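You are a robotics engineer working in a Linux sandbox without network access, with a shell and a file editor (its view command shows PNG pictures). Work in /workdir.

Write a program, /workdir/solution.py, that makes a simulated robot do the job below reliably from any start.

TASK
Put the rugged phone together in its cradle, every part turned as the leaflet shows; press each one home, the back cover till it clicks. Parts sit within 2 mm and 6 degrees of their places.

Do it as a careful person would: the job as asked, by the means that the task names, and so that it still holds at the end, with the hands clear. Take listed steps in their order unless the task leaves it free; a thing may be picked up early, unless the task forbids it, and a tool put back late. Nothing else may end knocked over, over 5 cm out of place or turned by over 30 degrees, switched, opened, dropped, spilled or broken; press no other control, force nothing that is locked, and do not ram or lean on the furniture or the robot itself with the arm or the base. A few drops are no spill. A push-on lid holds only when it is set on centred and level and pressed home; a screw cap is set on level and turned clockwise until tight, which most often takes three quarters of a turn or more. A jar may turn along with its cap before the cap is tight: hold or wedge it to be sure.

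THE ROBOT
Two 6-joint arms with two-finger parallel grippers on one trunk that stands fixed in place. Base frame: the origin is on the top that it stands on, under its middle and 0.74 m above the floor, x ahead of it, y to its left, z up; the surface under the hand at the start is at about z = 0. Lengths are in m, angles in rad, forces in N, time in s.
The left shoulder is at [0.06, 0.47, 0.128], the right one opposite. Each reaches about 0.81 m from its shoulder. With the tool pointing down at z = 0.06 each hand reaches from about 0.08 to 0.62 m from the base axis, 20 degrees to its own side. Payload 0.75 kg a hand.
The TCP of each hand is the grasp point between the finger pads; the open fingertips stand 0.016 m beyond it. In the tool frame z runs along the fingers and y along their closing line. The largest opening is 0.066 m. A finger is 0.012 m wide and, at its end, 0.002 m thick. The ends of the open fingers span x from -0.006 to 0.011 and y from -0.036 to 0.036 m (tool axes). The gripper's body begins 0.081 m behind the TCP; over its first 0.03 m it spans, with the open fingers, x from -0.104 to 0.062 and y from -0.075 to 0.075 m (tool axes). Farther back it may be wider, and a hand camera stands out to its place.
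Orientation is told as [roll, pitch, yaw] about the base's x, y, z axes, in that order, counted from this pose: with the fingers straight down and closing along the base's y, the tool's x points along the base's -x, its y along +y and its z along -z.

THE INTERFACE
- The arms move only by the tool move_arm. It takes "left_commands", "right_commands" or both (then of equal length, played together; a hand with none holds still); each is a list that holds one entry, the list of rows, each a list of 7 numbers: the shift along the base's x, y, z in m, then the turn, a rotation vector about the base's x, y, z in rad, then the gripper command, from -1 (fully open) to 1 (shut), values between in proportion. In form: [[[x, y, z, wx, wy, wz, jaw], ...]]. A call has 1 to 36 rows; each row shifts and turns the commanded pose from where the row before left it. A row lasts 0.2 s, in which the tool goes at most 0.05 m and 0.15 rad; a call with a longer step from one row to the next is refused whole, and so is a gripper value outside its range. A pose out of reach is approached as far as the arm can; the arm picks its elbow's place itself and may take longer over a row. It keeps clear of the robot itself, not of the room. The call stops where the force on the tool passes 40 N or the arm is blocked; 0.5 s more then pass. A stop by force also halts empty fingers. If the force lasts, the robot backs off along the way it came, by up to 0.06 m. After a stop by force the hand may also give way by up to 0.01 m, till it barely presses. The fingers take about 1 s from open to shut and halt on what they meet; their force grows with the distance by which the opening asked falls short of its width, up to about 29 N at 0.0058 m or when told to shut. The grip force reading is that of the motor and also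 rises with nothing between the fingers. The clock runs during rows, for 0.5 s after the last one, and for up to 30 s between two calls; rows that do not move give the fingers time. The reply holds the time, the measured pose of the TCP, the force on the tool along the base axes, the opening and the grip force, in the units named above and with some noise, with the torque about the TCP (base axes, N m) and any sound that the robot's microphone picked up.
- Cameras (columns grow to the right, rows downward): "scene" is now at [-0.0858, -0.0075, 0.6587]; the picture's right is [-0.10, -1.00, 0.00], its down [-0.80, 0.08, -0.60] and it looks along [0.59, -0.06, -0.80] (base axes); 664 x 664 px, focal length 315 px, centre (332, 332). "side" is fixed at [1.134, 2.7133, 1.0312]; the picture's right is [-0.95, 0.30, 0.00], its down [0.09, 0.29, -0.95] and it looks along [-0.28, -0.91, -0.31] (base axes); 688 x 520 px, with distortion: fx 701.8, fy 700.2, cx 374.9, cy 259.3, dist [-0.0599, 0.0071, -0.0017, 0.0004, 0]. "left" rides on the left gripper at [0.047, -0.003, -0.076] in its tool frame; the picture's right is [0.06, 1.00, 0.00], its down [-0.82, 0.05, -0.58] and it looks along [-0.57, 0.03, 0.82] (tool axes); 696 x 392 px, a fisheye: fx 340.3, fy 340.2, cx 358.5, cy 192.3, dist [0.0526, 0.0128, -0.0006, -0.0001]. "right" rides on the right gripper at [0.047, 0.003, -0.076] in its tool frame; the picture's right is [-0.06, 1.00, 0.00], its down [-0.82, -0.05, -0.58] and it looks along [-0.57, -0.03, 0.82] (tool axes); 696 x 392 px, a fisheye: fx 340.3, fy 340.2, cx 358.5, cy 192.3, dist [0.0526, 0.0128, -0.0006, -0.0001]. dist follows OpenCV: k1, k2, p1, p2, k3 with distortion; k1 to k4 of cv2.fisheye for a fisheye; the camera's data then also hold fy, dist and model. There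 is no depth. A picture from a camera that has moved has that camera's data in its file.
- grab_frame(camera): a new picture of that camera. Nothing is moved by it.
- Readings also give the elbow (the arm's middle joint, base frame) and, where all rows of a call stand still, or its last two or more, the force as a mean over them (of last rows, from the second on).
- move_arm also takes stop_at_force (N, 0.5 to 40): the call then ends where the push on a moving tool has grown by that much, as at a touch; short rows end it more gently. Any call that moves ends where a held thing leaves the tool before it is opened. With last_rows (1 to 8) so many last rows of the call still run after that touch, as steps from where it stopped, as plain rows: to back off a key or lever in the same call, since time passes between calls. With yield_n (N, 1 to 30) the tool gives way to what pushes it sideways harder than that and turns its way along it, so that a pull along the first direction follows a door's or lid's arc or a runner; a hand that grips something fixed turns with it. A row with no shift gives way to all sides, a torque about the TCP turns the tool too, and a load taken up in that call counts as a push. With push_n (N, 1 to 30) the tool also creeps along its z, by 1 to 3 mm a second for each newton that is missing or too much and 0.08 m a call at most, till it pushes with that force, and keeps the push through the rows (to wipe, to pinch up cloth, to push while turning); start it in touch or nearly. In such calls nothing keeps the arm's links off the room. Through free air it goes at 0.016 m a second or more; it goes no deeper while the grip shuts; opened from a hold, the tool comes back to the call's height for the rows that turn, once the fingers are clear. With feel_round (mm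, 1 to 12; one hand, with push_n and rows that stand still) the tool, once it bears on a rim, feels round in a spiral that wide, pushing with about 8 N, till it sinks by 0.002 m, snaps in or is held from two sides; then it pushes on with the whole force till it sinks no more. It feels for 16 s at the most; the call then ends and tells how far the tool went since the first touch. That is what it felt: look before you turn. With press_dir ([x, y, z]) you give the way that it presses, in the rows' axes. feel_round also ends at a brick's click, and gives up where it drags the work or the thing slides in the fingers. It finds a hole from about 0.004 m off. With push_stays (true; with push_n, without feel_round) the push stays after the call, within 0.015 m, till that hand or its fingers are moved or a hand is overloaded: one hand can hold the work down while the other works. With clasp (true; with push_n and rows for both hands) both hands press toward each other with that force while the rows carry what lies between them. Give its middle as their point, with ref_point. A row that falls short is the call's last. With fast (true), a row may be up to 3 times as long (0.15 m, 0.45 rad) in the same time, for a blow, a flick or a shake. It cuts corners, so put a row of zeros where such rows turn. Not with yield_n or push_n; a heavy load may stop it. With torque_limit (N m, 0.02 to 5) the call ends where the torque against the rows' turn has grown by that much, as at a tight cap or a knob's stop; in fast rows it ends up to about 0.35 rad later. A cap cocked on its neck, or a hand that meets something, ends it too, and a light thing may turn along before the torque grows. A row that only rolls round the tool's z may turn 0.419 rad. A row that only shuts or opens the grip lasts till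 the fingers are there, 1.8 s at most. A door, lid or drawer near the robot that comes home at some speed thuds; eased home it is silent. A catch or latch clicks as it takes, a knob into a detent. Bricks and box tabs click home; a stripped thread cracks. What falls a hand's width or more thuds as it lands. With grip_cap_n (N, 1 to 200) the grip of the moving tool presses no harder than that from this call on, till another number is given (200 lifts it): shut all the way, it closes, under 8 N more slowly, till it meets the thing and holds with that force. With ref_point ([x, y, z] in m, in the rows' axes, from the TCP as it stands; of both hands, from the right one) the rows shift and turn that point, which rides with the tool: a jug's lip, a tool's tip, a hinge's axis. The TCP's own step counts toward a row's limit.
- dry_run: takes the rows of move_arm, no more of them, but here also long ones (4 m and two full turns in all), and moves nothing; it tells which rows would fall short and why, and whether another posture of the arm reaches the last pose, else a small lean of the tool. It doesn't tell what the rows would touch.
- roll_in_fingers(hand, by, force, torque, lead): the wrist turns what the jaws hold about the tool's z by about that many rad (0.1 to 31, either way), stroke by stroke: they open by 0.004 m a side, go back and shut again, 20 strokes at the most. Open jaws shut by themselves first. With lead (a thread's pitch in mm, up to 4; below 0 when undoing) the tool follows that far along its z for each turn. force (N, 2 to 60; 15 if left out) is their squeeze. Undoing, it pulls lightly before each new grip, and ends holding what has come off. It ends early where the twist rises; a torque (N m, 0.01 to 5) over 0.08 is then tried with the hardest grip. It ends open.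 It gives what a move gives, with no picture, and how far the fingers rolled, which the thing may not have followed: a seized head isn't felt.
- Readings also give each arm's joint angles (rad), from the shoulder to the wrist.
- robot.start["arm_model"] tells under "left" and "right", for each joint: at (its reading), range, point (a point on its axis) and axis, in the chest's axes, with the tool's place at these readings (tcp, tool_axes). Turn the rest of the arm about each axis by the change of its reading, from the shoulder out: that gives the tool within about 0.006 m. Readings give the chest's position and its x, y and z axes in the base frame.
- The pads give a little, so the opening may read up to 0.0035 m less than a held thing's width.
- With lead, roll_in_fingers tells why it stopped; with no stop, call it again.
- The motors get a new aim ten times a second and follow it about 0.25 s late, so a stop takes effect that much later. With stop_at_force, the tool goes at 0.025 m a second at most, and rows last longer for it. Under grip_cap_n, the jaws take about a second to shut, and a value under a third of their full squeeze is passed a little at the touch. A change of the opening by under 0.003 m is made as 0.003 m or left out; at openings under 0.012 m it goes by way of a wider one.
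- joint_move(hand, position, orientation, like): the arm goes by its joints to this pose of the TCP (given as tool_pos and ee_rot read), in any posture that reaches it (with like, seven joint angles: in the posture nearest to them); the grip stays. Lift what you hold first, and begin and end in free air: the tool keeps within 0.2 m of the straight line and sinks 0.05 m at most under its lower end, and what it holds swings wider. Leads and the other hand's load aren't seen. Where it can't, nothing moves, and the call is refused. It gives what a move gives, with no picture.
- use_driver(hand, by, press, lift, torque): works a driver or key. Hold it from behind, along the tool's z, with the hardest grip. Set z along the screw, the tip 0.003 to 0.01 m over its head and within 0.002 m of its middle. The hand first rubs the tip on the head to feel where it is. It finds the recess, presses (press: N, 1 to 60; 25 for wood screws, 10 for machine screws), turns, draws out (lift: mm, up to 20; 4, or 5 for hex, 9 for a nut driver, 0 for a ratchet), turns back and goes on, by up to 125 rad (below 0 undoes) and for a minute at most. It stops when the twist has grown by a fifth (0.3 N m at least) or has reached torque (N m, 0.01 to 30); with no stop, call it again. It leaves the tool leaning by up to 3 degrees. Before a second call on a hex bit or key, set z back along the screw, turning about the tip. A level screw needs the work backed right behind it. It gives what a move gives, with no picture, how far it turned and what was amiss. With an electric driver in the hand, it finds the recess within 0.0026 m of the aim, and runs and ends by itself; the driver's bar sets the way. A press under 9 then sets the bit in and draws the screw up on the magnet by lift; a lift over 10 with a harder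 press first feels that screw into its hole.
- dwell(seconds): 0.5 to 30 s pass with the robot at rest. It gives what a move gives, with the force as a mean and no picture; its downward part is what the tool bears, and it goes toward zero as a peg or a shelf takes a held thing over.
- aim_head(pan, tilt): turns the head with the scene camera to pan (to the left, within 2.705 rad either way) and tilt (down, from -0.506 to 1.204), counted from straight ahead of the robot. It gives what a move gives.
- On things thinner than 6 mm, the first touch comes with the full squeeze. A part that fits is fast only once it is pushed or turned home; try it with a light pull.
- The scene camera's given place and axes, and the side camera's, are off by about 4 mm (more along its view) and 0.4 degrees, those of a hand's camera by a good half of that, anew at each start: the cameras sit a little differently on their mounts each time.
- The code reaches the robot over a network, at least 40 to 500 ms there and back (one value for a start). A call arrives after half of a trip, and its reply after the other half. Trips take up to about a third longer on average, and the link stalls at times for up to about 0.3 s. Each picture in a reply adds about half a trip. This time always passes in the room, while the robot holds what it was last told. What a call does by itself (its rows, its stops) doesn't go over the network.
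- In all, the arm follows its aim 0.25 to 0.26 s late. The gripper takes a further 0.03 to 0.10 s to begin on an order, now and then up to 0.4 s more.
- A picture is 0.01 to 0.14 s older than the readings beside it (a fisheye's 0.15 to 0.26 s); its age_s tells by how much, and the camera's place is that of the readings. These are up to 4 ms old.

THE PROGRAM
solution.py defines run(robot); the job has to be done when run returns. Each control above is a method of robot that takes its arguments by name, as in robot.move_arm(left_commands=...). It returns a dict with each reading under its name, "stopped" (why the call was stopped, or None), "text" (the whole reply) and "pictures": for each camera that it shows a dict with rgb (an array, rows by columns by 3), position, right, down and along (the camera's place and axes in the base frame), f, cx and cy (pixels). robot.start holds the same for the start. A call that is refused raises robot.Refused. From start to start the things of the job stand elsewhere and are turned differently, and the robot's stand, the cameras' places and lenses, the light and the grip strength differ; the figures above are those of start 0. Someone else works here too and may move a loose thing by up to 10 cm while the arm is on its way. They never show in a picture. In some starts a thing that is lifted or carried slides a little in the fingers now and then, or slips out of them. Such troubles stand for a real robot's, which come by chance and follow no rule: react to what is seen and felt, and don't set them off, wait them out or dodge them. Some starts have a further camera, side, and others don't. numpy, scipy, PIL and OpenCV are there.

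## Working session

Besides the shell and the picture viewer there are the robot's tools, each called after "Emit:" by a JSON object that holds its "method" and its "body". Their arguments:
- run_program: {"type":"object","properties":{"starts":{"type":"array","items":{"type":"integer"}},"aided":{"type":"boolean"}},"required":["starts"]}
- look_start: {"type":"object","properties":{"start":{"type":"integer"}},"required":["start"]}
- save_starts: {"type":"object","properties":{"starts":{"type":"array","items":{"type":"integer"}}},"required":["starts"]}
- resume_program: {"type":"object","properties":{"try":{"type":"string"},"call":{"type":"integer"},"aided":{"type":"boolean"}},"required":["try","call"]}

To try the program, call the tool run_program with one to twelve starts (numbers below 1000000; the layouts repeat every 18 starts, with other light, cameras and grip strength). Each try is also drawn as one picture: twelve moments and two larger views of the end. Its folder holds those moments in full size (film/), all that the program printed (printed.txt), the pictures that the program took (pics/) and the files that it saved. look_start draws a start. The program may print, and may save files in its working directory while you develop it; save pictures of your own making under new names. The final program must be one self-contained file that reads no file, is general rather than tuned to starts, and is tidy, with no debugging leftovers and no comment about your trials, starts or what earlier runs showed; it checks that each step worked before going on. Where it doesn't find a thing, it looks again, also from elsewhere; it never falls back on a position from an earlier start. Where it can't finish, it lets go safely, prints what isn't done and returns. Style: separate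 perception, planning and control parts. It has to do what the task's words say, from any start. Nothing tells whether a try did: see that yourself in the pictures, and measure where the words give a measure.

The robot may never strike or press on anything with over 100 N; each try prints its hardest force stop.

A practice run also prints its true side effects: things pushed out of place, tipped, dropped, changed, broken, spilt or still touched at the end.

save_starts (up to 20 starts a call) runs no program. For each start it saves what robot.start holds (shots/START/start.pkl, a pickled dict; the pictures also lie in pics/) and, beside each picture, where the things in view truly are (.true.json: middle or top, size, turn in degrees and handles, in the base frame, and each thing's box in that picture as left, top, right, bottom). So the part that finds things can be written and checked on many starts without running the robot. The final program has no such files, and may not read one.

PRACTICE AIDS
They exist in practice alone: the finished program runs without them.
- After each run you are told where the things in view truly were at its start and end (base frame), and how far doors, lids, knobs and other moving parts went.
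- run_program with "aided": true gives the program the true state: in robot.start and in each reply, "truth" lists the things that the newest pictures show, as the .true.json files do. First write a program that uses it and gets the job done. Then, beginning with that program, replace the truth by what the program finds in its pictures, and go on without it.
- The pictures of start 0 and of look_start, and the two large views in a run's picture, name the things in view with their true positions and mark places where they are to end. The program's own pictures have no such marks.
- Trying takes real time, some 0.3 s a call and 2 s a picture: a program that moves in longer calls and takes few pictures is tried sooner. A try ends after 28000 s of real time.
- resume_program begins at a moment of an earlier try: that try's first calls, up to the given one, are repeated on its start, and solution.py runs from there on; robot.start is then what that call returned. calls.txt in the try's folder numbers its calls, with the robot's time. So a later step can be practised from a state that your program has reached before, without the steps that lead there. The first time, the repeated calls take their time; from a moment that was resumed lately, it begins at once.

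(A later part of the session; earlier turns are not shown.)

```bash
cd /workdir; cat src/d_find.py src/f_stray.py; cat dev/hook.py dev/x5.py dev/x10.py
```

```text
# ======================================================================================
# Perception: parts, cradle and fingers
# ======================================================================================

SIDES = ((1, 0, 0), (-1, 0, 0), (0, 1, 0), (0, -1, 0))


def side_of(shape, outwards, z):
    """The ends of one side of a rectangle at a height."""
    half = np.array([shape.length, shape.width, 0]) / 2
    middle, way = np.array([shape.x, shape.y, z]) + half * outwards, half * (1 - np.abs(outwards))
    return middle - way, middle + way


def facing(eye, point, outwards):
    """How far an upright face is turned to the eye: the tangent of the slant at which it shows."""
    return (eye - point) @ outwards / (eye[2] - point[2])


def body_edges(part, eye):
    """The edges of a part's bare body that show from an eye on any side of it."""
    sides, top = list(zip(part.rim, np.roll(part.rim, -1, 0))), 2 * part.middle
    shown = [(eye - start) @ np.cross(end - start, UP) > 0 for start, end in sides]
    pieces, pitch = [], max(1.2, part.body.length / 60)
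    for k, (start, end) in enumerate(sides):
        for level, face_shown in ((top, eye[2] > top[2]), (0.0, eye[2] < 0)):
            if shown[k] or face_shown:
                pieces.append(Edges.along(start + level, end + level, start + end, pitch=pitch))
        if shown[k] != shown[k - 1] or shown[k] and not part.body.round:
            pieces.append(Edges.along(start, start + top, start, weight=0.5))
    return Edges.join(pieces)


def part_edges(part, eye):
    """A part's edges in its own frame as they show from the eye, trusted by how sharp they are."""
    if unit(eye)[2] < 0.25:
        return body_edges(part, eye)
    pieces, pitch = [], max(1.2, part.body.length / 60)
    for shape in part.shapes:
        if min(shape.length, shape.width) < 1.5:
            continue
        if shape.round:
            angles = np.linspace(0, 2 * np.pi, int(np.pi * shape.length / pitch), endpoint=False)
            outwards = np.c_[np.cos(angles), np.sin(angles), 0 * angles]
            points = outwards * shape.length / 2 + (shape.x, shape.y, shape.top)
            crease = shape.raised & (((eye - points) * outwards).sum(1) > 0)
            pieces.append(Edges(points, np.cross(UP, outwards), outwards, 0 * points + shape.contrast,
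                                np.where(crease, 0.3, 1.0)))
            continue
        margin = 9.0 if shape.length > 100 else 0.8
        for outwards in SIDES:
            start, end = side_of(shape, outwards, shape.top)
            if np.linalg.norm(end - start) < 3:
                continue
            slant = facing(eye, start, outwards) if shape.raised else -1.0
            if slant > 0:
                pieces.append(Edges.along(start, end, outwards, (0, 0, 0), 0.15, pitch, margin))
            else:
                pieces.append(Edges.along(start, end, outwards, shape.contrast, 1.0, pitch, margin))
            if shape is part.body and slant > 0.25:
                pieces.append(Edges.along(*side_of(shape, outwards, 0.2), outwards, shape.contrast, 0.4, pitch, margin))
    return Edges.join(pieces)


def bar_edges(eye):
    """The tops of the cradle's four white bars."""
    pieces = []
    for bar in BARS:
        for outwards in SIDES:
            start, end = side_of(bar, outwards, bar.top)
            crease = facing(eye, start, outwards) > 0
            if crease or np.dot(outwards, (bar.x, bar.y, 0)) >= 0:
                pieces.append(Edges.along(start, end, outwards, (-1, 0, 0), 0.4 if crease else 1.0, 2.5, 1.2))
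    return Edges.join(pieces)


@lru_cache(maxsize=None)
def pad_edges():
    return Edges.join([Edges.along(*side_of(pad, outwards, pad.top), outwards, (-1, 0, 1), 0.7, 1.4, 0.5)
                       for pad in PADS for outwards in SIDES])


def frame_edges(eye):
    """The phone frame's outline beside the bars, the inside of its long rims, and its gold pads."""
    pieces = []
    for side in (1, -1):
        y, z = (36.75, FLOOR) if side * eye[1] < 36.75 else (36.9, 17.2)
        pieces.append(Edges.along((-58, side * y, z), (42, side * y, z), (0, side, 0), (-1, -1, -1), 0.5, 2.5))
    for outwards in SIDES:
        axis = 1 if outwards[0] else 0
        start, _ = side_of(CRADLE.body, outwards, LEDGE)
        if facing(eye, start, outwards) > 0:
            start = start + (0, 0, -3.8) - 0.1 * np.array(outwards)
        for span in ((27, 34), (-27, -34)) if axis else ((50, 77), (-50, -77)):
            ends = np.array([start, start])
            ends[:, axis] = span
            pieces.append(Edges.along(*ends, outwards, (0, 0, 1), 0.3, 2.5, 0))
    return Edges.join(pieces + [pad_edges()])


def phone_edges(eye, seated):
    """The edges of the frame and of the parts that sit in it, in the frame's own axes."""
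    solids = {part: (pose, part.size) for part, pose in seated.items()}
    pieces = [frame_edges(eye).in_sight(eye, solids.values())]
    for part, pose in seated.items():
        edges = part_edges(part, apply(inverse(pose), eye)).placed(pose)
        edges.weights = 0.3 * edges.weights
        pieces.append(edges.in_sight(eye, [solid for other, solid in solids.items() if other is not part]))
    return Edges.join(pieces)


def mat_colour(image):
    pixels = image[::3, ::3].reshape(-1, 3)
    red, green, blue = pixels.T
    bluish = (blue > 1.35 * red + 4) & (green > 1.15 * red) & (blue > green) & (blue < 1.7 * green)
    return np.median(pixels[bluish], axis=0) if bluish.sum() > 200 else np.array(MAT)


def edge_runs(logs, faintest):
    """How the edge through each pixel runs, as a vector at twice its normal's angle that fades on faint edges."""
    dx, dy = (cv2.Sobel(logs, cv2.CV_32F, 1 - k, k, scale=0.125) for k in (0, 1))
    runs = np.dstack([(dx * dx - dy * dy).sum(2), 2 * (dx * dy).sum(2)])
    return runs / ((dx * dx + dy * dy).sum(2, keepdims=True) + faintest ** 2)


def features(image, ground):
    """At half the resolution: how each pixel's colour differs from the ground's, and how its edge runs."""
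    logs = np.log(cv2.GaussianBlur(image, (0, 0), 1.0) + 12) - np.log(np.float32(ground) + 12)
    red, green, blue = cv2.split(logs)
    hue = cv2.merge([red - blue, 2.0 * (green - 0.4 * red - 0.6 * blue)])
    strength = np.linalg.norm(hue, axis=2, keepdims=True)
    tint = np.dstack([hue / np.sqrt(strength + 0.05), 0.3 * green])
    return cv2.pyrDown(tint), cv2.pyrDown(edge_runs(logs, 0.07))


@lru_cache(maxsize=96)
def template(part, yaw, scale, ground):
    """The features of a part seen from above with a rim of ground, and the mask of the two."""
    extent = np.max([(abs(s.x) + s.length / 2, abs(s.y) + s.width / 2) for s in part.shapes], axis=0) + 2.5 / scale
    half = int(np.linalg.norm(extent) * scale) + 1
    steps = np.arange(-4 * half, 4 * half + 1) / (4 * scale)
    x = steps[None] * np.cos(yaw) + steps[:, None] * np.sin(yaw)
    y = steps[:, None] * np.cos(yaw) - steps[None] * np.sin(yaw)
    image, _ = part.colours(x, y, ground)
    mask = np.float32((abs(x) < extent[0]) & (abs(y) < extent[1]))[::4, ::4]
    return [layer * mask[..., None] for layer in features(cv2.pyrDown(image), ground)], mask


def correlate(image, kernel):
    return cv2.matchTemplate(image, kernel, cv2.TM_CCORR)


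def search(views, part, plane, size, yaws=None, fineness=1.0, ground=MAT):
    """Where on a window of a plane the views show most nearly the part: the likeness, up to 1, and the pose."""
    span = np.linalg.norm(part.size[:2])
    scale = float(np.clip(60 / span, 0.45, 1.5)) * fineness
    if yaws is None:
        count = int(np.ceil(max(56, span * 0.8) * fineness ** 2 / part.symmetry)) if part.symmetry else 1
        yaws = np.arange(count) * 2 * np.pi / max(1, part.symmetry) / count
    window, cover, sums, energies = np.array(size) + 1.2 * span + 12 / scale, 0.0, [0.0, 0.0], [0.0, 0.0]
    for view in views:
        image, seen = view.flatten(plane @ make_pose(UP * part.body.top), window, 2 * scale)
        seen = np.float32(cv2.pyrDown(np.float32(seen)) > 0.95)
        cover += seen
        for k, layer in enumerate(features(image, mat_colour(view.image) * ground / MAT)):
            sums[k] += layer * seen[..., None]
            energies[k] += (layer ** 2).sum(2) * seen
    best = (0.0, plane)
    for yaw in yaws:
        drawn, mask = template(part, float(yaw), scale, ground)
        likeness = 0.0
        for layer, energy, model in zip(sums, energies, drawn):
            own = (model ** 2).sum(2)
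            shown = 0.75 * correlate(cover, own) + 0.25 * len(views) * own.sum()
            likeness += correlate(layer, model) / (correlate(energy, mask) + shown)
        _, top, _, pixel = cv2.minMaxLoc(likeness)
        if top > best[0]:
            offset = (np.array(pixel) + len(mask) // 2 - (np.array(image.shape[1::-1]) - 1) / 4) / scale
            best = (top, plane @ level_pose(*offset, 0.0, yaw))
    return best


def search_near(views, part, pose, size, degrees=12):
    """The same around a pose that is roughly known, on the ground that lies there."""
    yaws = np.radians(np.arange(-degrees, degrees + 1, 3)) if part.symmetry else [0.0]
    in_cradle = part is not COVER and np.all(abs(pose[:2, 3]) < CRADLE.size[:2] / 2)
    return search(views, part, pose, (size, size), yaws, ground=GREY if in_cradle else MAT)


# ======================================================================================
# Perception: a part that has fallen or been moved, and may lie on anything, any way up
# ======================================================================================

CREDIBLE = 1.33


def ground_under(points):
    return np.where(np.all(abs(points[..., :2]) < CRADLE.size[:2] / 2 - 5, axis=-1), FLOOR, MAT_TOP)


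def novelty(view, bench, part):
    """For each pixel, the weight of an edge there: less where known things account for it."""
    weights = np.ones(view.image.shape[:2], np.float32)
    for things, filled in ((bench.solids(part), True), (bench.fixtures(), False)):
        for pose, size in things:
            loop = np.linspace(SQUARE, np.roll(SQUARE, -1, 0), 8, axis=1).reshape(-1, 2) * size[:2] / 2
            loops = [view.project(apply(pose, np.c_[loop, np.full(len(loop), z)])).round().astype(np.int32)
                     for z in (size[2], max(0.0, MAT_TOP - pose[2, 3]))]
            cv2.polylines(weights, loops, True, 0.35, 4)
            if filled:
                cv2.fillPoly(weights, loops[:1], 0.35)
    return weights


def hue_likeness(view, part):
    """For each pixel, how near its hue is to one of the part's, up to 1."""
    seen, likeness = hue(cv2.GaussianBlur(view.image, (0, 0), 1.0)) - hue(mat_colour(view.image)) + hue(MAT), 0.0
    for own in hue([shape.colour for shape in part.shapes]):
        depth = np.clip(seen @ own / (own @ own + 1e-6), 0.6, 2.0)[..., None]
        distance = np.linalg.norm(seen - depth * own, axis=2) / (0.15 + 0.3 * np.linalg.norm(own))
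        likeness = np.maximum(likeness, np.exp(-distance ** 2))
    return np.float32(likeness)


def evidence(clues, grid, cell):
    """For each point of a grid: the quadratic form that rates new edges there by their direction, and the hue."""
    forms, hues, count = 0.0, 0.0, 0
    for view, novel, like in clues:
        pixels, level = view.project(grid), grid.mean(2, keepdims=True)
        slopes = np.stack([view.project(level + step) - view.project(level) for step in np.eye(3)], -1)
        scale = np.linalg.norm(slopes, axis=(-2, -1), keepdims=True) / np.sqrt(2)
        slopes, blur = np.float32(slopes / scale), cell * np.median(scale)
        runs = edge_runs(np.log(cv2.GaussianBlur(view.image, (0, 0), 0.8) + 12), 0.05)
        runs = cv2.GaussianBlur(runs * novel[..., None], (0, 0), 0.35 * blur)
        seen = view.shows(pixels)
        for run, form in zip(cv2.split(runs), np.float32([[(-1, 0), (0, 1)], [(0, -1), (-1, 0)]])):
            forms += (view.sample(pixels, run) * seen)[..., None, None] * (slopes.swapaxes(-2, -1) @ form @ slopes)
        hues += view.sample(pixels, cv2.GaussianBlur(like, (0, 0), blur)) * seen
        count += seen
    count = np.float32(np.maximum(count, 2))
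    return forms.reshape(*count.shape, 9) / count[..., None], hues / count


def wireframe(part, pitch):
    """Points on the body's edges, about its middle, in groups with the direction of their edges."""
    def spaced(start, end):
        count = max(1, int(np.linalg.norm(end - start) / pitch))
        return np.linspace(start, end, 2 * count + 1)[1::2]

    rim, half, groups = part.rim, part.middle, []
    for start, end in zip(rim, rim[1:len(rim) // 2 + 1]):
        lines = [side * spaced(start, end) + level for side in (1, -1) for level in (half, -half)]
        groups.append((unit(end - start), np.vstack(lines)))
    if not part.body.round:
        groups.append((UP, np.vstack([spaced(corner - half, corner + half) for corner in rim])))
    return groups


def attitudes(part):
    """The turns in which a part mostly comes to rest: flat on a face, or leaning on a level edge."""
    rolls = np.arange(-75, 91, 15) if part.size.max() < 50 else np.arange(-16, 17, 8)
    return [rotation(np.radians((0, 0, yaw))) @ rotation(axis * np.radians(roll)) for yaw in np.arange(0, 180, 7.5)
            for axis in np.eye(3)[:2 if part.symmetry in (1, 2) else 1] for roll in rolls]


def body_guesses(clues, bench, part, centre, size):
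    """For each attitude, the pose in a window in which the part's edges and hue fit best; the best ones first."""
    cell = max(1.2, np.linalg.norm(part.size[:2]) / 24)
    margin = int(np.linalg.norm(part.size) / 2 / cell) + 2
    shape = (np.array([size, size, 16]) / cell).astype(int) + 1
    corner = np.r_[centre[:2] - size / 2, MAT_TOP + part.middle[2]]
    grid = corner + cell * (np.moveaxis(np.indices(shape + 2 * margin), 0, -1) - margin)

    def window(volume, offset=(0, 0, 0)):
        return volume[tuple(slice(margin + k, margin + k + n) for k, n in zip(offset, shape))]

    forms, hues = evidence(clues, grid, cell)
    middles, groups, guesses = window(grid), wireframe(part, 2 * cell), []
    prior = np.where(depths(middles, bench.obstacles(part)) > 0.7, -1.0, 0.15 * window(hues))
    headroom = middles[..., 2] - ground_under(middles)
    for turn in attitudes(part):
        total = np.zeros(shape, np.float32)
        for direction, points in groups:
            rating = forms.reshape(-1, 9) @ np.float32(np.outer(turn @ direction, turn @ direction)).ravel()
            for offset in np.round(points @ turn.T / cell).astype(int):
                total += window(rating.reshape(hues.shape), offset)
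        pose = make_pose(-turn @ part.middle, turn)
        scores = (total / sum(len(points) for _, points in groups) + prior) * (headroom + part.heights(pose)[0] > -cell)
        best = np.unravel_index(scores.argmax(), shape)
        guesses.append((scores[best], shifted(pose, *middles[best])))
    return [pose for _, pose in sorted(guesses, key=likeness_of, reverse=True)]


def distinct(part, poses, count):
    """The first so many poses in which the part's corners lie clearly elsewhere than in those before."""
    kept = []
    for pose in poses:
        gaps = (cdist(part.corners(pose), part.corners(other)).min(1).max() for other in kept)
        if len(kept) < count and all(gap > 0.12 * np.linalg.norm(part.size) for gap in gaps):
            kept.append(pose)
    return kept


def ways_round(views, part, pose):
    """Of the poses in which the body fills the same space, the one that suits the pattern on its top, and how well."""
    poses = [turned(part, pose, turn) for turn in (np.zeros(3), *np.pi * np.eye(3))]
    return max(((pattern_match(views, part, pose, unseen=0.3), pose) for pose in poses), key=likeness_of)


def credit(clues, bench, part, fit):
    """How well a fit is borne out: by its edges, their being new, the hue between them and the pattern on top."""
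    middle = apply(fit.pose, part.middle)
    if depths(middle, bench.solids(part)) > 0.7 or part.heights(fit.pose)[0] < ground_under(middle) - 3.0:
        return 0.0
    inner = apply(fit.pose, part.middle + np.array(list(product((-0.3, 0, 0.3), repeat=3))) * part.size)
    marks = []
    for view, novel, like in clues:
        edges = body_edges(part, apply(inverse(fit.pose), view.position)).placed(fit.pose)
        samples = [view.sample(pixels, image)[view.shows(pixels)].sum() / len(pixels)
                   for pixels, image in ((view.project(edges.points), novel), (view.project(inner), like))]
        marks.append(sum(samples))
    return fit.agreement + 0.3 * (np.mean(marks) + ways_round([view for view, *_ in clues], part, fit.pose)[0])


def best_turned(fit, part, pose, angle):
    """The best of the fits that start from a pose turned a little this way and that."""
    return max((fit(turned(part, pose, turn)) for turn in product((0, -angle, angle), repeat=3)), key=agreement_of)


def find_stray(views, bench, part, centre, size):
    """Finds a part in a window that the views show from several sides: the credit of that, and its pose."""
    def fit_body(pose):
        reaches = (12, 8, 5, 3, 2) if part.size.max() > 40 else (5, 3, 2)
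        return fit_part(views, part, pose, spread(max(1.5, part.size[0] / 20), 6), (), reaches, body_edges)

    def fit_top(pose):
        return fit_part(views, part, pose, spread(2.0, (8, 8, 4 if part.symmetry else 0.01)))

    clues = [(view, novelty(view, bench, part), hue_likeness(view, part)) for view in views]
    guesses = body_guesses(clues, bench, part, centre, size)
    guesses = guesses[:10] + distinct(part, guesses[10:], 60)
    guesses += [search(views, part, level_pose(*centre[:2], foot), (size, size), fineness=0.7, ground=ground)[1]
                for foot in (10, 14, 18, 23) for ground in (MAT, GREY)]
    fit = max((fit_body(pose) for pose in guesses), key=partial(credit, clues, bench, part))
    for _ in range(2):
        fit = best_turned(fit_body, part, fit.pose, 0.3)
    _, pose = ways_round(views, part, fit.pose)
    note("stray", fit.agreement, _)  # dev
    fit = replace(fit, pose=pose) if tumbled(pose) else best_turned(fit_top, part, pose, 0.12)
    return credit(clues, bench, part, fit), fit.pose




# ---- dev hook
import pickle as _pickle, time as _time, traceback as _tb
np.set_printoptions(suppress=True, linewidth=200, precision=2)
DEG = np.array([1, 1, 1, 57.3, 57.3, 57.3])
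class Spy:
    def __init__(s, r): s.r, s.start, s.Refused, s.log, s.n, s.truth = r, r.start, r.Refused, open('log.pkl', 'wb'), 0, r.start.get('truth')
    def __getattr__(s, name):
        if name.startswith('__') or 'r' not in s.__dict__: raise AttributeError(name)
        def call(**k):
            rep = getattr(s.r, name)(**k); s.n += 1
            if rep.get('truth'): s.truth = rep['truth']
            _pickle.dump((name, k, rep), s.log); return rep
        return call
    def __getstate__(s): return {}
    def save(s): s.log.flush(); note('RSS', __import__('resource').getrusage(0).ru_maxrss // 1024, _time.process_time())
LOG = open('notes.txt', 'a'); SPY = []
def note(*a):
    print(SPY[0].n if SPY else '', *[round(float(v), 2) if isinstance(v, (float, np.floating)) else v for v in a], file=LOG, flush=True)
def extra(rep):
    return [l for l in rep['text'].split('\n') if not l.startswith(('left_', 'right_', 'time', 'chest', 'head ', 'left joints', 'right joints'))] or ''
_N = {'phone main board': 'main board', 'rugged battery': 'battery'}
def true_pose(job, part, ref=None):
    T = {_N.get(t['name'], t['name']): t for t in (SPY[0].truth or [])}
    if part.name not in T: return None
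    t = T[part.name]; o = SPY[0].origin
    P = level_pose(-(t['centre'][1] - o[1]) * 1000, (t['centre'][0] - o[0]) * 1000, t['foot_top_z'][0] * 1000, np.radians(t['yaw'] + 90))
    if ref == 'brief' if isinstance(ref, str) else False: return P[:3, 3], 'tilt', t['tilt']
    return (P if ref is None else (step_between(ref, P) * DEG)[[0, 1, 2, 5]], 'tilt', t['tilt'])
def overlay(view, part, pose):
    e = part_edges(part, apply(inverse(pose), view.position)).placed(pose); p = view.project(e.points); ok = view.shows(p)
    c = view.project(apply(pose, (0, 0, 4))); r = int(max(60, abs(p - c).max() * 1.3)); k = 180 / r
    im = cv2.warpAffine(view.image.astype(np.uint8), np.array([[-k, 0, 180 + k * c[0]], [0, -k, 180 + k * c[1]]]), (360, 360), flags=cv2.INTER_CUBIC)
    for q, o in zip(180 - k * (p - c), ok): cv2.circle(im, tuple(np.round(q * 8).astype(int).tolist()), 6, (0, 255, 0) if o else (255, 0, 0), -1, cv2.LINE_AA, 3)
    n = SPY[0].n if SPY else 0; cv2.putText(im, str(n), (3, 14), 0, .5, (255, 255, 0)); cv2.imwrite('ov%04d.png' % n, im[..., ::-1])
def begin(robot):
    robot = Spy(robot); SPY.append(robot)
    robot.origin = ([t['centre'] for t in robot.truth or [] if t['name'] == 'phone frame'] or [None])[0]
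    return robot
def _register():
    import sys, types
    m = sys.modules['sol'] = types.ModuleType('sol')
    for k, v in list(globals().items()):
        if isinstance(v, type) and v.__module__ in (__name__, 'sol'): v.__module__ = 'sol'; setattr(m, k, v)
def checkpoint(job, extra=None):
    _register(); _pickle.dump((job, SPY[0].n, SPY[0].origin, extra), open('cp%d.pkl' % SPY[0].n, 'wb')); note('CHECKPOINT')
def restore(robot, path):
    _register(); job, n, origin, ex = _pickle.load(open(path, 'rb')); robot.n = n; robot.origin = origin
    for a in job.arms: a.robot = robot
    by = {p.name: p for p in PARTS}; b = job.bench
    for d in ('places', 'seats', 'seated'): setattr(b, d, {by[p.name]: v for p, v in getattr(b, d).items()})
    if job.grip: job.grip.part = by[job.grip.part.name]
    return job, ex
def keep_views(look, views, part, point, size, pose):
    _register(); vs = [copy(v) for v in views]
    for v in vs: v.image = v.image.astype(np.uint8)
    _pickle.dump((vs, part.name, point, size, pose, true_pose(look, part), [(p.name, q) for p, q in look.bench.others(part)]), open('seek%04d.pkl' % SPY[0].n, 'wb'))
def carry(job): pass
def main(robot, parts=PARTS, cp=None, skip=False):
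    robot = begin(robot); job = None
    try:
        if cp: job = restore(robot, cp)[0]
        else: job = Job(robot); job.lookout.take_stock(); checkpoint(job)
        for part in parts:
            if part in job.bench.seated: continue
            try: job.install(part)
            except Setback:
                note('EXC failed', part.name, true_pose(job, part))
                if not skip: raise
                job.let_go(); job.bench.places.pop(part, None)
    except Exception: print(_tb.format_exc()[-400:]); note('EXC', _tb.format_exc())
    try: job.finish()
    except Exception: print(_tb.format_exc()[-400:])
    robot.save()
def run(robot): main(robot)
_rng = np.random.default_rng(); _dropped = set(); ATTEMPTS = 4
_print = print
def print(*a, **k): k and _print(*a, **k)
def carry(job):
    part, arm = job.grip.part, job.arm
    if part in _dropped: return
    _dropped.add(part)
    f = _rng.uniform(0.3, 1.0)
    step = arm.miss(arm.over(job.bench.seat(part) @ inverse(job.grip.held), CARRY - part.seat[2]))
    arm.move(nudged(arm.tips, step * f), rest=0)
    arm.open_to(job.grip.width + 6)
    arm.move(nudged(arm.tips, step * min(1 - f, 25 / np.linalg.norm(step[:3]))), rest=3)
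    note('DROPPED', part.name, f, true_pose(job, part, 'brief'))
    raise Setback('test drop')
def run(robot): main(robot, skip=True)
```

```bash
cd /workdir; ls runs | tail -30; awk '$1>=470 && $1<=620' runs/029_start36/notes.txt | cut -c1-220 | head -120; cat dev/lib.py; cat dev/summ.py
```

```text
023_start20
023_start21
024_start101
024_start102
024_start103
024_start104
024_start105
024_start106
024_start107
024_start108
025_start22
025_start23
025_start24
025_start25
025_start26
025_start27
026_start22
026_start23
026_start24
026_start25
027_start28
027_start29
028_start30
028_start31
028_start32
028_start33
029_start34
029_start35
029_start36
029_start37
472 glide [ 0.16  0.28 -0.54 -0.3   0.31 -0.12] [ 1.   -0.18  1.3 ]
473 rested [ 0.71  0.8  -0.25 -0.19  0.14 -0.1 ] [-1.39 -0.73 -0.7 ]
474 grip 18.9 20 [-0.17  0.29 -0.33 -0.3   0.42 -0.13] [0.28 0.39 0.1 ]
476 look left seen 75 1.00 [ 0.27 -0.01 -0.1   0.01 -0.03 -0.  ]
476 slid 1.18 1.18 [-1.34  0.   -0.14  0.01 -0.38 -0.06]
476 hold 22.95 0.99 [0.22 0.   4.23] [-1.4   0.   -0.    0.01 -0.38 -0.05] 18.9
476 CHECKPOINT
477 set down [-80.  70.  10.]
479 hover [ 0.81  0.6   1.08 -0.17 -0.42  0.27]
491 laid [ 1.25 -0.41  0.79 -0.15 -0.02 -0.67] [-1.89 -0.64  5.3 ]
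494 pick shield can left [ 0.  0. -1.] (0, 0) 14
496 look left seen 49 1.00 [-0.02  0.03  0.13  0.02 -0.01 -0.01]
496 likeness 0.92
496 located 41.25 1.0 [-80.99  71.02   9.95] 179.42 (array([ -0.01,  -0.02,   0.05, 179.59]), 'tilt', 0)
496 mark shield can 0.83 0.83
497 hover [ 0.89  0.47 -0.16  0.41  0.06  0.04]
502 look left seen 49 1.00 [ 0.2   0.06  0.54  0.06 -0.07  0.01]
502 located 88.5 0.93 [-81.14  70.99   9.69] 179.42 (array([  0.14,   0.01,   0.31, 179.59]), 'tilt', 0)
502 mark shield can 0.78 0.78
502 gate [ 0.12  0.53 -1.45 -0.09 -0.15  0.12]
507 glide [ 0.77  0.93  0.44  0.03 -0.42  0.03] [-0.77 -1.32  0.5 ]
508 rested [ 1.08  0.76  0.65  0.15 -0.43  0.15] [-0.39 -0.51 -2.  ]
509 grip 18.9 20 [ 0.42 -0.39  0.86 -0.08 -0.26  0.15] [1.16 0.79 0.37]
511 look left seen 49 1.00 [-0.02  0.01  0.12  0.02 -0.01 -0.01]
511 slid 1.24 1.23 [-0.84 -0.    0.04 -0.    1.25  0.02]
511 hold 23.25 0.98 [-0.45 -0.    1.34] [-0.84 -0.    0.   -0.    0.59  0.01] 18.9
511 CHECKPOINT
513 hover [ 0.48  0.43  0.54 -0.17  0.   -0.2 ]
515 look left seen 65 1.00 [-0.13  0.12 -0.06 -0.01  0.03  0.01]
515 slid 1.25 1.26 [-0.83 -0.   -0.05 -0.02  0.53  0.12]
515 hold 23.25 0.99 [-0.48 -0.    1.34] [-0.86 -0.   -0.   -0.02  0.24  0.12] 18.9
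515 phone 128.13 0.87 [-0.21 -0.41  0.11 -0.01 -0.01  0.12]
520 glide [ 0.81 -0.17 -2.92  0.51 -0.02  0.83] [-0.5  -0.01  0.4 ]
522 hover [ 0.69 -0.56  1.43 -0.03 -0.14  0.01]
524 look left seen 64 1.00 [ 0.02  0.17  0.14  0.02 -0.03  0.03]
524 slid 1.21 1.21 [-0.83 -0.   -0.11 -0.02  0.31  0.1 ]
524 hold 23.25 0.95 [-0.51 -0.    1.34] [-0.89 -0.   -0.   -0.02  0.08  0.09] 18.9
524 phone 131.53 0.82 [-0.62 -0.69  0.05 -0.   -0.01  0.14]
529 glide [-0.02  1.3  -3.51 -0.22 -0.24  0.2 ] [-0.2  0.2  1.5]
531 hover [-0.38  0.68 -1.47  0.03 -0.01 -0.07]
533 look left seen 66 1.00 [ 0.06  0.   -0.16 -0.01 -0.    0.01]
533 slid 1.23 1.25 [-0.81 -0.   -0.06 -0.01  1.11  0.03]
533 hold 23.25 0.98 [-0.46 -0.    1.34] [-0.85 -0.   -0.   -0.01  0.46  0.03] 18.9
533 phone 132.33 0.64 [-0.41 -0.34  0.14 -0.   -0.01  0.18]
539 glide [ 0.49 -0.33 -3.28  0.44  0.12  0.  ] [1.48 1.13 2.4 ]
542 DEPTH shield can 1.34 3.07 [-0.47 -0.79] 6.2
545 FELT shield can 1.34 2.57 [-2.53 -1.68] [-0.94 -0.93  5.65]
546 lean 6 [-44.99  17.46  21.85] [-1.27 -0.67  3.69] 
547 lean 12 [-45.21  17.27  21.75] [ 2.12  1.19 11.64] 
548 lean 17 [-45.51  17.17  20.75] [ 1.54  0.53 15.95] 
549 lean 22 [-45.59  17.18  20.55] [ 1.49  0.86 19.23] 
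550 lean 26 [-45.67  17.07  19.64] [ 1.4   0.38 23.81] 
551 HELDPRESS shield can False [-1.37 -1.14 -0.78  0.4   0.05  0.52] [-1.   -1.17 11.68]
554 hover [ 1.43 -0.95 -1.57  0.13 -0.07 -0.09]
556 look left seen 64 1.00 [ 0.01  0.04 -0.06  0.    0.   -0.01]
556 slid 1.12 1.21 [-1.62  0.   -0.35  0.   -4.36  0.  ]
556 hold 23.1 0.84 [-1.33  0.    1.33] [-1.72  0.   -0.01  0.01 -1.12 -0.03] 18.9
556 phone 132.43 0.65 [-0.37 -0.34  0.11  0.   -0.01  0.25]
561 glide [ 0.15  0.72 -3.33 -1.48 -0.1   0.02] [0.59 0.51 1.2 ]
566 DEPTH shield can 1.33 0.99 [0.04 0.37] 7.2
569 FELT shield can 1.33 1.0 [0.6  0.47] [-1.41 -0.53  4.7 ]
570 lean 6 [-47.62  14.68  20.17] [-0.21  0.13  5.28] 
571 lean 12 [-47.48  14.61  20.06] [ 2.04  1.86 13.74] 
572 lean 17 [-47.62  14.58  20.07] [-0.53  0.3  13.41] 
573 lean 22 [-47.68  14.71  19.86] [ 1.99  1.65 19.94] 
574 lean 26 [-47.64  14.74  19.76] [ 1.06  1.04 24.16] 
575 HELDPRESS shield can False [ 0.55  0.44 -0.9  -1.54 -0.16 -0.09] [-3.09 -2.47  9.68]
580 look left seen 80 1.00 [ 0.05  0.01 -0.25 -0.01  0.01  0.  ]
580 phone 148.23 0.62 [-0.37 -0.22  0.2   0.01 -0.01  0.31]
580 SEATED shield can 47.25 0.62 [ 0.6  -0.05 -0.26  1.45 -0.4  -0.63] (array([  -4.04,   -1.52,    2.11, -179.32]), 'tilt', 2)
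581 hover [-0.99  0.14 -1.48 -0.06  0.23 -0.  ]
588 lean 6 [-46.67  16.88  24.55] [ 0.89  1.73 10.87] 
589 lean 12 [-46.64  16.87  24.54] [-0.06  0.87  9.73] 
590 lean 17 [-46.64  16.87  24.44] [ 0.53  1.79 14.72] 
591 lean 22 [-46.7   16.88  24.33] [ 0.7   1.32 19.87] 
592 lean 26 [-46.76  16.88  24.22] [ 2.24  2.72 25.62] 
593 PRESSED shield can False [-0.4  -0.39 -1.93 -0.15  0.36 -0.08] [-3.67 -1.76  9.93]
595 SETBACK shield can it did not snap in
595 CHECKPOINT
600 look left seen 96 0.99 [-0.05  0.07 -0.16  0.01  0.02 -0.01]
602 look left seen 88 1.00 [-0.1   0.1  -0.1  -0.    0.02  0.01]
604 look left seen 81 1.00 [ 0.01 -0.    0.03 -0.    0.01 -0.01]
604 stray 0.96 0.82
604 SEEK shield can 3 1.61 [-50.15  15.2   20.22] 2.2 (array([ 0.15, -0.2 , -0.22,  0.14]), 'tilt', 2)
604 pick shield can left [-0.07  0.   -1.  ] (90, 0) 14
607 look left seen 65 1.00 [ 0.05 -0.04 -0.05  0.01 -0.   -0.01]
607 likeness 0.61
607 located 48.6 0.94 [-50.45  15.27  20.2 ] -179.04 (array([   0.45,   -0.27,   -0.2 , -179.95]), 'tilt', 2)
607 mark shield can 0.81 0.81
608 hover [ 1.5   0.19 -0.13  0.09 -0.15  0.32]
614 look left seen 59 1.00 [-0.05 -0.1  -0.03 -0.02  0.01  0.  ]
614 located 97.2 0.92 [-50.36  15.37  20.15] -179.11 (array([   0.36,   -0.37,   -0.15, -179.88]), 'tilt', 2)
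614 mark shield can 0.82 0.82
614 gate [ 0.71  0.51  0.06  0.04 -0.17 -0.64]
618 glide [-0.77 -0.15 -1.73 -0.08  0.   -0.68] [ 0.8  -0.08  7.8 ]
619 rested [-1.   -0.25 -1.81 -0.08  0.12 -0.68] [-0.29 -0.31  4.5 ]
import glob,pickle,json,sys,time
note=lambda *a:None
DEG=__import__("numpy").array([1,1,1,57.3,57.3,57.3])
for f in sorted(glob.glob('/workdir/src/[a-y]_*.py')): exec(compile(open(f).read(),f,'exec'))
from PIL import Image,ImageDraw
np.set_printoptions(suppress=True,linewidth=200,precision=2)
NAMES={'phone main board':'main board','rugged battery':'battery'}
def truth_of(things):
    T={NAMES.get(t['name'],t['name']):t for t in things}; o=T['phone frame']['centre']
    return {n:level_pose(-(t['centre'][1]-o[1])*1000,(t['centre'][0]-o[0])*1000,t['foot_top_z'][0]*1000,np.radians(t['yaw']+90)) for n,t in T.items() if 'foot_top_z' in t and 'yaw' in t}
def truth(k): return truth_of(json.load(open('/workdir/shots/%d/pics/000_scene.true.json'%k))['things'])
BY={p.name:p for p in PARTS}
import types
def load_cp(path):
    m=sys.modules['sol']=types.ModuleType('sol'); m.__dict__.update(globals())
    m.Spy=type('Spy',(),{})
    return pickle.load(open(path,'rb'))
def load_log(run):
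    f=open(run+'/log.pkl','rb'); L=[]
    while True:
        try: x=pickle.load(f)
        except Exception: return L
        if isinstance(x,list): return x
        L.append(x)
def views_of(run,cp,calls=None,first=0):
    """hand views of a logged run, placed with the checkpoint's calibration"""
    job=load_cp(run+'/'+cp)[0]; L=load_log(run); A={a.name:a for a in job.arms}; out={}
    for n,(name,kw,rep) in enumerate(L,first+1):
        if name=='move_arm':
            for a in A.values(): a.read(rep)
        elif name=='grab_frame' and kw['camera'] in A and (calls is None or n in calls):
            a=A[kw['camera']]; pose,cov=a.model.camera(a.joints)
            out[n]=(hand_view(rep['pictures'][a.name],pose,a.model.mount,a.opening),cov,a.tips,a.opening)
    return job,out
import sys,re,glob,numpy as np,collections
np.set_printoptions(suppress=True,linewidth=200,precision=2)
num=lambda l:[float(x) for x in re.findall(r'-?\d+\.?\d*(?:e-?\d+)?',l)]
S=collections.defaultdict(list)
for f in sorted(glob.glob('/workdir/runs/%s*/notes.txt'%sys.argv[1])):
    part=None; run=f.split('/')[-2]
    for l in open(f):
        w=l.split()
        if len(w)<2: continue
        if w[1]=='pick': part=w[2]+w[3][:3]*(w[3] not in('left','right'))
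        if w[1] in('SETBACK','SEEK','EXC','set'): print(run,l.strip()[:170])
        if w[1]=='slid':
            v=num(l); S[part,'hold'].append(v[1])
            if v[2]>v[1]+0.1: print(run,part,l.strip())
        if w[1]=='HOME': v=num(l); S[part,'felt'].append(v[1]); S[part,'vis'].append(v[2]); S[part,'tilt'].append(v[3])
        if w[1]=='SEATED': v=num(l); S[part,'seated'].append(v[2]); S[part,'off'].append(np.hypot(v[3],v[4]))
        if w[1]=='likeness': v=num(l); S[part,'like'].append(v[1]); len(v)>3 and S[part,'flip'].append(v[2]-v[3])
        if w[1]=='mark': v=num(l); S[part,'mark'].append(v[1]); S[part,'dmark'].append(v[1]-v[2])
        if w[1]=='RSS': S['-','rss'].append(num(l)[1]); S['-','cpu'].append(num(l)[2])
        if w[1]=='located': S[part,'loc'].append(num(l)[2])
        if w[1] in('cradle','first'): S['-',w[1]].append(num(l)[-1])
        if w[1] in('gate','DEPTH','FELT','pick'): S[part,'n'+w[1]].append(1)
if len(sys.argv)>2:
  for p in dict.fromkeys(k[0] for k in S):
    print(p,'|',' '.join('%s %s'%(k[1],len(v) if k[1][0]=='n' else '%.2f..%.2f'%(min(v),max(v))) for k,v in S.items() if k[0]==p))
```

```bash
cd /workdir; cat src/a_geometry.py src/c_vision.py src/e_hand.py
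```

```text
"""Puts the rugged phone together in its cradle.

All lengths are in millimetres. The world frame is that of the cradle: x runs along the phone from
its camera end to its speaker end, y across it, away from the robot, and z up from the table.
"""
from collections import Counter
from copy import copy
from dataclasses import dataclass, replace
from functools import lru_cache, partial
from itertools import product

import cv2
import numpy as np
from scipy.ndimage import gaussian_filter1d
from scipy.spatial.distance import cdist
from scipy.spatial.transform import Rotation

# ======================================================================================
# Geometry
# ======================================================================================

UP = np.array([0.0, 0.0, 1.0])
SQUARE = np.array([(1, 1), (-1, 1), (-1, -1), (1, -1)])


def rotation(vector):
    return cv2.Rodrigues(np.asarray(vector, float))[0]


def rotation_vector(matrix):
    return Rotation.from_matrix(matrix).as_rotvec()


def make_pose(position=(0, 0, 0), axes=np.eye(3)):
    pose = np.eye(4)
    pose[:3, :3], pose[:3, 3] = axes, position
    return pose


def level_pose(x, y, z, yaw=0.0):
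    return make_pose((x, y, z), rotation((0, 0, yaw)))


def inverse(pose):
    return make_pose(-pose[:3, :3].T @ pose[:3, 3], pose[:3, :3].T)


def apply(pose, points):
    return np.asarray(points, float) @ pose[:3, :3].T + pose[:3, 3]


def nudged(pose, step):
    """The pose shifted by step[:3] and turned about its own origin by step[3:], in outer axes."""
    return make_pose(pose[:3, 3] + step[:3], rotation(step[3:]) @ pose[:3, :3])


def shifted(pose, x=0.0, y=0.0, z=0.0):
    return make_pose(pose[:3, 3] + (x, y, z), pose[:3, :3])


def step_between(start, end):
    """The step with which nudged(start, step) is end."""
    return np.r_[end[:3, 3] - start[:3, 3], rotation_vector(end[:3, :3] @ start[:3, :3].T)]


def yaw_of(pose):
    return np.arctan2(pose[1, 0], pose[0, 0])


def tilt_of(pose):
    """The angle between the pose's z and the vertical, up or down."""
    return np.arccos(min(1.0, abs(pose[2, 2])))


def tumbled(pose):
    """Whether a part in this pose lies on its side or upside down."""
    return pose[2, 2] < 0.65


def levelled(pose, z):
    return level_pose(*pose[:2, 3], z, yaw_of(pose))


def wrapped(angle, period=2 * np.pi):
    return (angle + period / 2) % period - period / 2


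def unit(vectors):
    return vectors / (np.linalg.norm(vectors, axis=-1, keepdims=True) + 1e-12)


def orthonormal(columns):
    left, _, right = np.linalg.svd(np.array(columns, float).T)
    return left @ right


def twists(axes, points, origin):
    """As columns, the steps that a frame at the origin makes per radian about axes through points."""
    return np.c_[np.cross(axes, origin - points), axes].T


def spread(shift, degrees):
    """Covariance of a pose that is uncertain by so many millimetres and degrees."""
    sigma = np.r_[np.broadcast_to(shift, 3), np.radians(np.broadcast_to(degrees, 3))]
    return np.diag(sigma ** 2)


def depths(points, solids):
    """How deep each point lies under the top of a solid, given as the pose of its foot and its size."""
    depth = np.zeros(points.shape[:-1])
    for pose, size in solids:
        local = apply(inverse(pose), points)
        inside = np.all(abs(local[..., :2]) < np.array(size[:2]) / 2, axis=-1)
        depth = np.maximum(depth, inside * (size[2] - local[..., 2]))
    return depth


class Linkage:
    """Six joints that carry a tool. forward(joints) gives the tool's pose, the axes and points on them."""

    def solve(self, pose, joints):
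        """The joint angles near the given ones that bring the tool nearest to the pose."""
        weight = np.array([1, 1, 1, 300, 300, 300])
        for _ in range(40):
            tool, axes, points = self.forward(joints)
            miss = step_between(tool, pose) * weight
            if np.abs(miss).max() < 2e-3:
                break
            slopes = twists(axes, points, tool[:3, 3]) * weight[:, None]
            change = np.linalg.solve(slopes.T @ slopes + np.eye(6), slopes.T @ miss)
            joints = joints + change / max(1.0, np.abs(change).max() / 0.4)
        return joints


class Chain(Linkage):
    """An arm's nominal kinematics in the robot's base frame, by which it is read and commanded."""
    JOINTS = [0, 1, 3, 4, 5, 6]

    def __init__(self, model, chest):
        self.rest = np.array(model["at"])[self.JOINTS]
        self.limits = np.array(model["range"])[self.JOINTS]
        self.points = 1000 * (np.array(model["point"])[self.JOINTS] + chest)
        self.axes = unit(np.array(model["axis"])[self.JOINTS])
        self.tool = make_pose(1000 * (np.array(model["tcp"]) + chest), orthonormal(model["tool_axes"]))

    def forward(self, joints):
        pose, axes, points = np.eye(4), [], []
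        for axis, point, angle in zip(self.axes, self.points, joints - self.rest):
            axes.append(pose[:3, :3] @ axis)
            points.append(apply(pose, point))
            turn = rotation(axis * angle)
            pose = pose @ make_pose(point - turn @ point, turn)
        return pose @ self.tool, np.array(axes), np.array(points)


# ======================================================================================
# Perception: cameras and edges
# ======================================================================================


class View:
    """A picture with its lens, placed in the world."""

    def __init__(self, picture, pose):
        self.pose = pose
        self.image = np.asarray(picture["rgb"], np.float32)
        self.focal = np.array([picture["f"], picture.get("fy", picture["f"])])
        self.centre = np.array([picture["cx"], picture["cy"]])
        self.fisheye = picture.get("model") == "fisheye"
        self.distortion = np.array(picture.get("dist", np.zeros(5)), float)
        self.clear = np.zeros(self.image.shape[:2], np.uint8)
        self.clear[4:-4, 4:-4] = 1

    @property
    def position(self):
        return self.pose[:3, 3]

    def at(self, pose):
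        view = copy(self)
        view.pose = pose
        return view

    def project(self, points):
        local = (np.asarray(points, float) - self.position) @ self.pose[:3, :3]
        k = self.distortion
        if self.fisheye:
            radius = np.hypot(local[..., 0], local[..., 1]) + 1e-9
            angle = np.arctan2(radius, local[..., 2])
            s = np.minimum(angle, 1.6) ** 2
            scale = angle * (1 + s * (k[0] + s * (k[1] + s * (k[2] + s * k[3])))) / radius
        else:
            depth = np.maximum(local[..., 2], 1.0)
            s = np.minimum((local[..., 0] ** 2 + local[..., 1] ** 2) / depth ** 2, 2.0)
            scale = (1 + s * (k[0] + s * (k[1] + s * k[4]))) / depth
        return local[..., :2] * scale[..., None] * self.focal + self.centre

    def sample(self, pixels, image=None):
        pixels = np.asarray(pixels, np.float32)
        grid = pixels.reshape(len(pixels), -1, 2)
        values = cv2.remap(self.image if image is None else image, grid, None, cv2.INTER_LINEAR)
        return values.reshape(pixels.shape[:-1] + values.shape[2:])

    def shows(self, pixels):
        return self.sample(pixels, self.clear) > 0

    def hide(self, outline):
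        """Marks what lies behind a closed outline in space as unseen."""
        corners = np.asarray(outline, float)
        points = np.linspace(corners, np.roll(corners, -1, 0), 12, axis=1).reshape(-1, 3)
        pixels = [self.project(points).round().astype(np.int32)]
        self.clear = cv2.fillPoly(self.clear.copy(), pixels, 0)
        cv2.polylines(self.clear, pixels, True, 0, 7)

    def flatten(self, plane, size, scale):
        """The picture laid onto a plane around its origin, and which pixels of that are seen."""
        x, y = (np.arange(-int(s * scale / 2), int(s * scale / 2) + 1) / scale for s in size)
        pixels = np.concatenate([self.project(apply(plane, np.stack(np.broadcast_arrays(x, band[:, None], 0.0), -1)))
                                 for band in np.array_split(y, 8)], dtype=np.float32)
        return self.sample(pixels), self.shows(pixels)


@dataclass
class Edges:
    """Points on edges. contrast is the colour's change outwards, or zero where any will do."""
    points: np.ndarray
    tangents: np.ndarray
    outwards: np.ndarray
    contrast: np.ndarray
    weights: np.ndarray

    @staticmethod
    def along(start, end, outwards, contrast=(0, 0, 0), weight=1.0, pitch=1.2, margin=0.8):
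        start, end = np.array(start, float), np.array(end, float)
        length, tangent = np.linalg.norm(end - start), unit(end - start)
        count = max(1, int((length - 2 * margin) / pitch))
        reach = margin + (np.arange(count) + 0.5) / count * (length - 2 * margin)
        return Edges(start + reach[:, None] * tangent, *(np.tile(np.array(v, float), (count, 1))
                     for v in (tangent, outwards, contrast)), np.full(count, weight))

    @staticmethod
    def join(pieces):
        return Edges(*(np.concatenate(column) for column in zip(*(vars(p).values() for p in pieces))))

    def __getitem__(self, chosen):
        return Edges(*(column[chosen] for column in vars(self).values()))

    def placed(self, pose):
        turn = pose[:3, :3].T
        return Edges(apply(pose, self.points), self.tangents @ turn, self.outwards @ turn,
                     self.contrast, self.weights)

    def in_sight(self, eye, solids):
        return self[~behind(eye, self.points, solids)]


def behind(eye, points, solids):
    """Which points are hidden by a solid, given as the pose of its foot and its size."""
    hidden = np.zeros(len(points), bool)
    for pose, size in solids:
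        local = inverse(pose)
        origin, half = apply(local, eye), np.array(size[:2]) / 2 + 1.0
        way = apply(local, points) - origin + 1e-9
        near, far = (np.r_[-half, 0.0] - origin) / way, (np.r_[half, size[2] + 0.5] - origin) / way
        enters, leaves = np.minimum(near, far).max(1), np.maximum(near, far).min(1)
        hidden |= (enters < leaves) & (enters < 1)
    return hidden


def trace(view, edges, reach):
    """Seeks each edge within so many pixels: where it lies, its normal, and whether it is there."""
    pixels = view.project(edges.points)
    tangents = unit(view.project(edges.points + 0.1 * edges.tangents) - pixels)
    normals = tangents[:, ::-1] * (1, -1)
    normals *= np.sign(((view.project(edges.points + 0.1 * edges.outwards) - pixels) * normals).sum(1))[:, None]
    across = np.arange(-reach - 2.5, reach + 2.51, 0.25)
    strip = (pixels[:, None, None] + normals[:, None, None] * across[:, None, None]
             + tangents[:, None, None] * np.array([-1.5, -0.5, 0.5, 1.5])[:, None])
    slope = 4 * gaussian_filter1d(view.sample(strip).mean(2), 2.5, axis=1, order=1)
    steepness, directed = np.linalg.norm(slope, axis=2), np.einsum("nsc,nc->ns", slope, unit(edges.contrast))
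    strength = np.where(edges.contrast.any(1)[:, None], np.sqrt(steepness * np.maximum(directed, 0)), steepness)
    peaks = (strength > np.roll(strength, 1, 1)) & (strength >= np.roll(strength, -1, 1)) & (abs(across) <= reach)
    rating = np.where(peaks, strength, 0) * np.exp(-(across / reach) ** 2)
    rows, best = np.arange(len(pixels)), np.clip(rating.argmax(1), 1, len(across) - 2)
    before, top, after = (strength[rows, best + k] for k in (-1, 0, 1))
    offsets = across[best] + 0.125 * (before - after) / np.minimum(before - 2 * top + after, -1e-6)
    found = (rating[rows, best] > 0) & (top > 4.0)
    return pixels + normals * np.clip(offsets, -reach, reach)[:, None], normals, found


@dataclass
class Fit:
    """A fitted pose, what the pictures alone tell about it, and how much of the model they show."""
    pose: np.ndarray
    covariance: np.ndarray
    information: np.ndarray
    pull: np.ndarray
    seen: float
    agreement: float


def fit_edges(scene, pose, covariance, reaches, moves_camera=False):
    """Moves a pose until edges lie on those in the pictures; scene(pose) lists views with their edges."""
    prior, stiffness = pose, np.linalg.inv(covariance)
    sign = -1.0 if moves_camera else 1.0
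    for reach in reaches:
        matches, expected, start = [], 0.0, pose
        for view, edges in scene(pose):
            edges = edges[view.shows(view.project(edges.points))] if len(edges.points) else edges
            if len(edges.points):
                targets, normals, found = trace(view, edges, reach)
                matches.append((view, edges[found], targets[found], normals[found]))
                expected += edges.weights.sum()
        for _ in range(4):
            information, pull, agreeing = np.zeros((6, 6)), np.zeros(6), 0.0
            change = pose @ inverse(start)
            for view, edges, targets, normals in matches:
                view = view.at(change @ view.pose) if moves_camera else view
                points = edges.points if moves_camera else apply(change, edges.points)
                pixels = view.project(points[:, None] + np.r_[np.zeros((1, 3)), 0.01 * np.eye(3)])
                misses = np.einsum("nkp,np->nk", targets[:, None] - pixels, normals)
                miss, slopes = misses[:, 0], (misses[:, :1] - misses[:, 1:]) / 0.01
                slopes = sign * np.c_[slopes, np.cross(points - pose[:3, 3], slopes)]
                weights = edges.weights / (1 + (4 * miss / reach) ** 2) / (0.45 * reach) ** 2
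                information += slopes.T @ (slopes * weights[:, None])
                pull += slopes.T @ (weights * miss)
                agreeing += edges.weights[abs(miss) < 0.9].sum()
            step = np.linalg.solve(information + stiffness, pull + stiffness @ step_between(pose, prior))
            pose, pull = nudged(pose, step), pull - information @ step
    return Fit(pose, np.linalg.inv(information + stiffness), information, pull, expected,
               agreeing / max(expected, 1e-6))


# ======================================================================================
# Perception: the robot's own hands
# ======================================================================================

FULL_OPENING = 66.0
TIP = make_pose((3.5, 0, 16))
FINGER_OUTLINE = np.array([(-5, 0, 0), (5, 0, 0), (5, 1.7, 0), (14, 21.5, -45), (14.5, 150, -46),
                           (-200, 150, -60), (-200, 8, -80), (-30, 7, -70)])
FINGER_EDGES = (((4.95, -0.07, 0), (-9.9, 0, 0), (0, -1, 0)),
                ((4.95, 1.68, 0), (4.8, 10.46, -24), (1, 0, 0)),
                ((-4.95, -0.07, 0), (-8.66, 2.4, -24), (-1, 0, 0)))


def camera_pose(picture):
    return make_pose(1000 * np.array(picture["position"]),
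                     orthonormal([picture[axis] for axis in ("right", "down", "along")]))


def finger_edges(opening):
    """The dark fingers' silhouette, in the frame of the point between their tips."""
    pieces = []
    for mirror in np.array([(1, 1, 1), (1, -1, 1)]):
        for start, way, outwards in FINGER_EDGES:
            start = np.add(start, (0, opening / 2, 0))
            pieces.append(Edges.along(start * mirror, (start + way) * mirror, outwards * mirror, (1, 1, 1), margin=2.0))
    return Edges.join(pieces)


def fit_mount(shots, nominal):
    """The camera's pose from the fingertips, by pictures of the fingers at several openings."""
    views = [(View(picture, nominal), finger_edges(opening)) for picture, opening in shots]
    return fit_edges(lambda pose: [(view.at(pose), edges) for view, edges in views],
                     nominal, spread(3.0, 0.3), (24, 16, 10, 6, 3, 2), moves_camera=True)


class HandModel(Linkage):
    """Where the fingertips truly are in the world at given joint readings, learnt from sightings.

    It holds an offset and a first harmonic for each joint, and a step each for the base and the tool.
    """
    SIGMA = np.r_[[0.05] * 6, [0.005] * 12, 8, 8, 2, 0.005, 0.005, 0.03, 1, 1, 1, 0.005, 0.005, 0.005]

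    def __init__(self, chain, base, mount):
        self.chain, self.base, self.mount = chain, base, mount
        self.values, self.covariance = np.zeros(30), np.diag(self.SIGMA ** 2)
        self.sightings = []

    def harmonics(self, joints):
        bend = joints - self.chain.rest
        return np.array([np.ones(6), np.sin(bend), np.cos(bend) - 1])

    def forward(self, joints):
        errors = (self.values[:18].reshape(3, 6) * self.harmonics(joints)).sum(0)
        tool, axes, points = self.chain.forward(joints + errors)
        base = nudged(self.base, self.values[18:24])
        return base @ tool @ nudged(TIP, self.values[24:]), axes @ base[:3, :3].T, apply(base, points)

    def linearised(self, joints):
        """The camera's pose, how it changes with the values, and the scatter that no model takes away."""
        tips, axes, points = self.forward(joints)
        camera = tips @ self.mount
        by_joint = twists(axes, points, camera[:3, 3])
        slopes = [by_joint * factor for factor in self.harmonics(joints)]
        for turn, origin in ((np.eye(3), self.base[:3, 3] + self.values[18:21]), (tips[:3, :3], tips[:3, 3])):
            slopes += [np.r_[turn, np.zeros((3, 3))], twists(turn.T, origin, camera[:3, 3])]
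        return camera, np.hstack(slopes), by_joint @ by_joint.T * 0.0007 ** 2 + spread(0.1, 0.02)

    def camera(self, joints):
        """The camera's pose and the covariance of that."""
        camera, slopes, scatter = self.linearised(joints)
        return camera, slopes @ self.covariance @ slopes.T + scatter

    def learn(self, joints, fit):
        """Adds a fit of the camera's pose and solves for all values anew."""
        self.sightings.append((joints, fit))
        for _ in range(3):
            information, pull = np.diag(self.SIGMA ** -2.0), -self.values / self.SIGMA ** 2
            for joints, fit in self.sightings:
                camera, slopes, scatter = self.linearised(joints)
                gain = slopes.T @ np.linalg.inv(np.eye(6) + fit.information @ scatter)
                information += gain @ fit.information @ slopes
                pull += gain @ (fit.information @ step_between(camera, fit.pose) + fit.pull)
            self.covariance = np.linalg.inv(information)
            self.values = self.values + self.covariance @ pull


def hand_view(picture, pose, mount, opening):
    """A hand camera's view with the fingers masked out."""
    view = View(picture, pose)
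    for side in (1, -1):
        view.hide(apply(pose @ inverse(mount), (FINGER_OUTLINE + (0, opening / 2, 0)) * (1, side, 1)))
    return view


def fit_camera(view, covariance, solids=(), untouched=True):
    """Places a view by the cradle's bars and, while it lies untouched between them, the phone's frame."""
    def scene(pose):
        eye = pose[:3, 3]
        edges = Edges.join([bar_edges(eye), frame_edges(eye)]) if untouched else bar_edges(eye)
        return [(view.at(pose), edges.in_sight(eye, solids))]

    doubt = np.sqrt(np.trace(covariance[:3, :3])) * view.focal[0] / np.linalg.norm(view.position)
    reaches = [reach for reach in (12, 8, 6) if reach < 3 * doubt] + [4, 2.5, 2]
    return fit_edges(scene, view.pose, 2 * covariance, reaches, moves_camera=True)


def first_camera_fit(view, covariance):
    """Places a view that may be far off: finds the cradle in it, then fits its edges."""
    _, cradle = search([view], CRADLE, np.eye(4), (110, 110), np.radians(np.arange(-12, 13, 2)))
    return fit_camera(view.at(inverse(cradle) @ view.pose), covariance)
```

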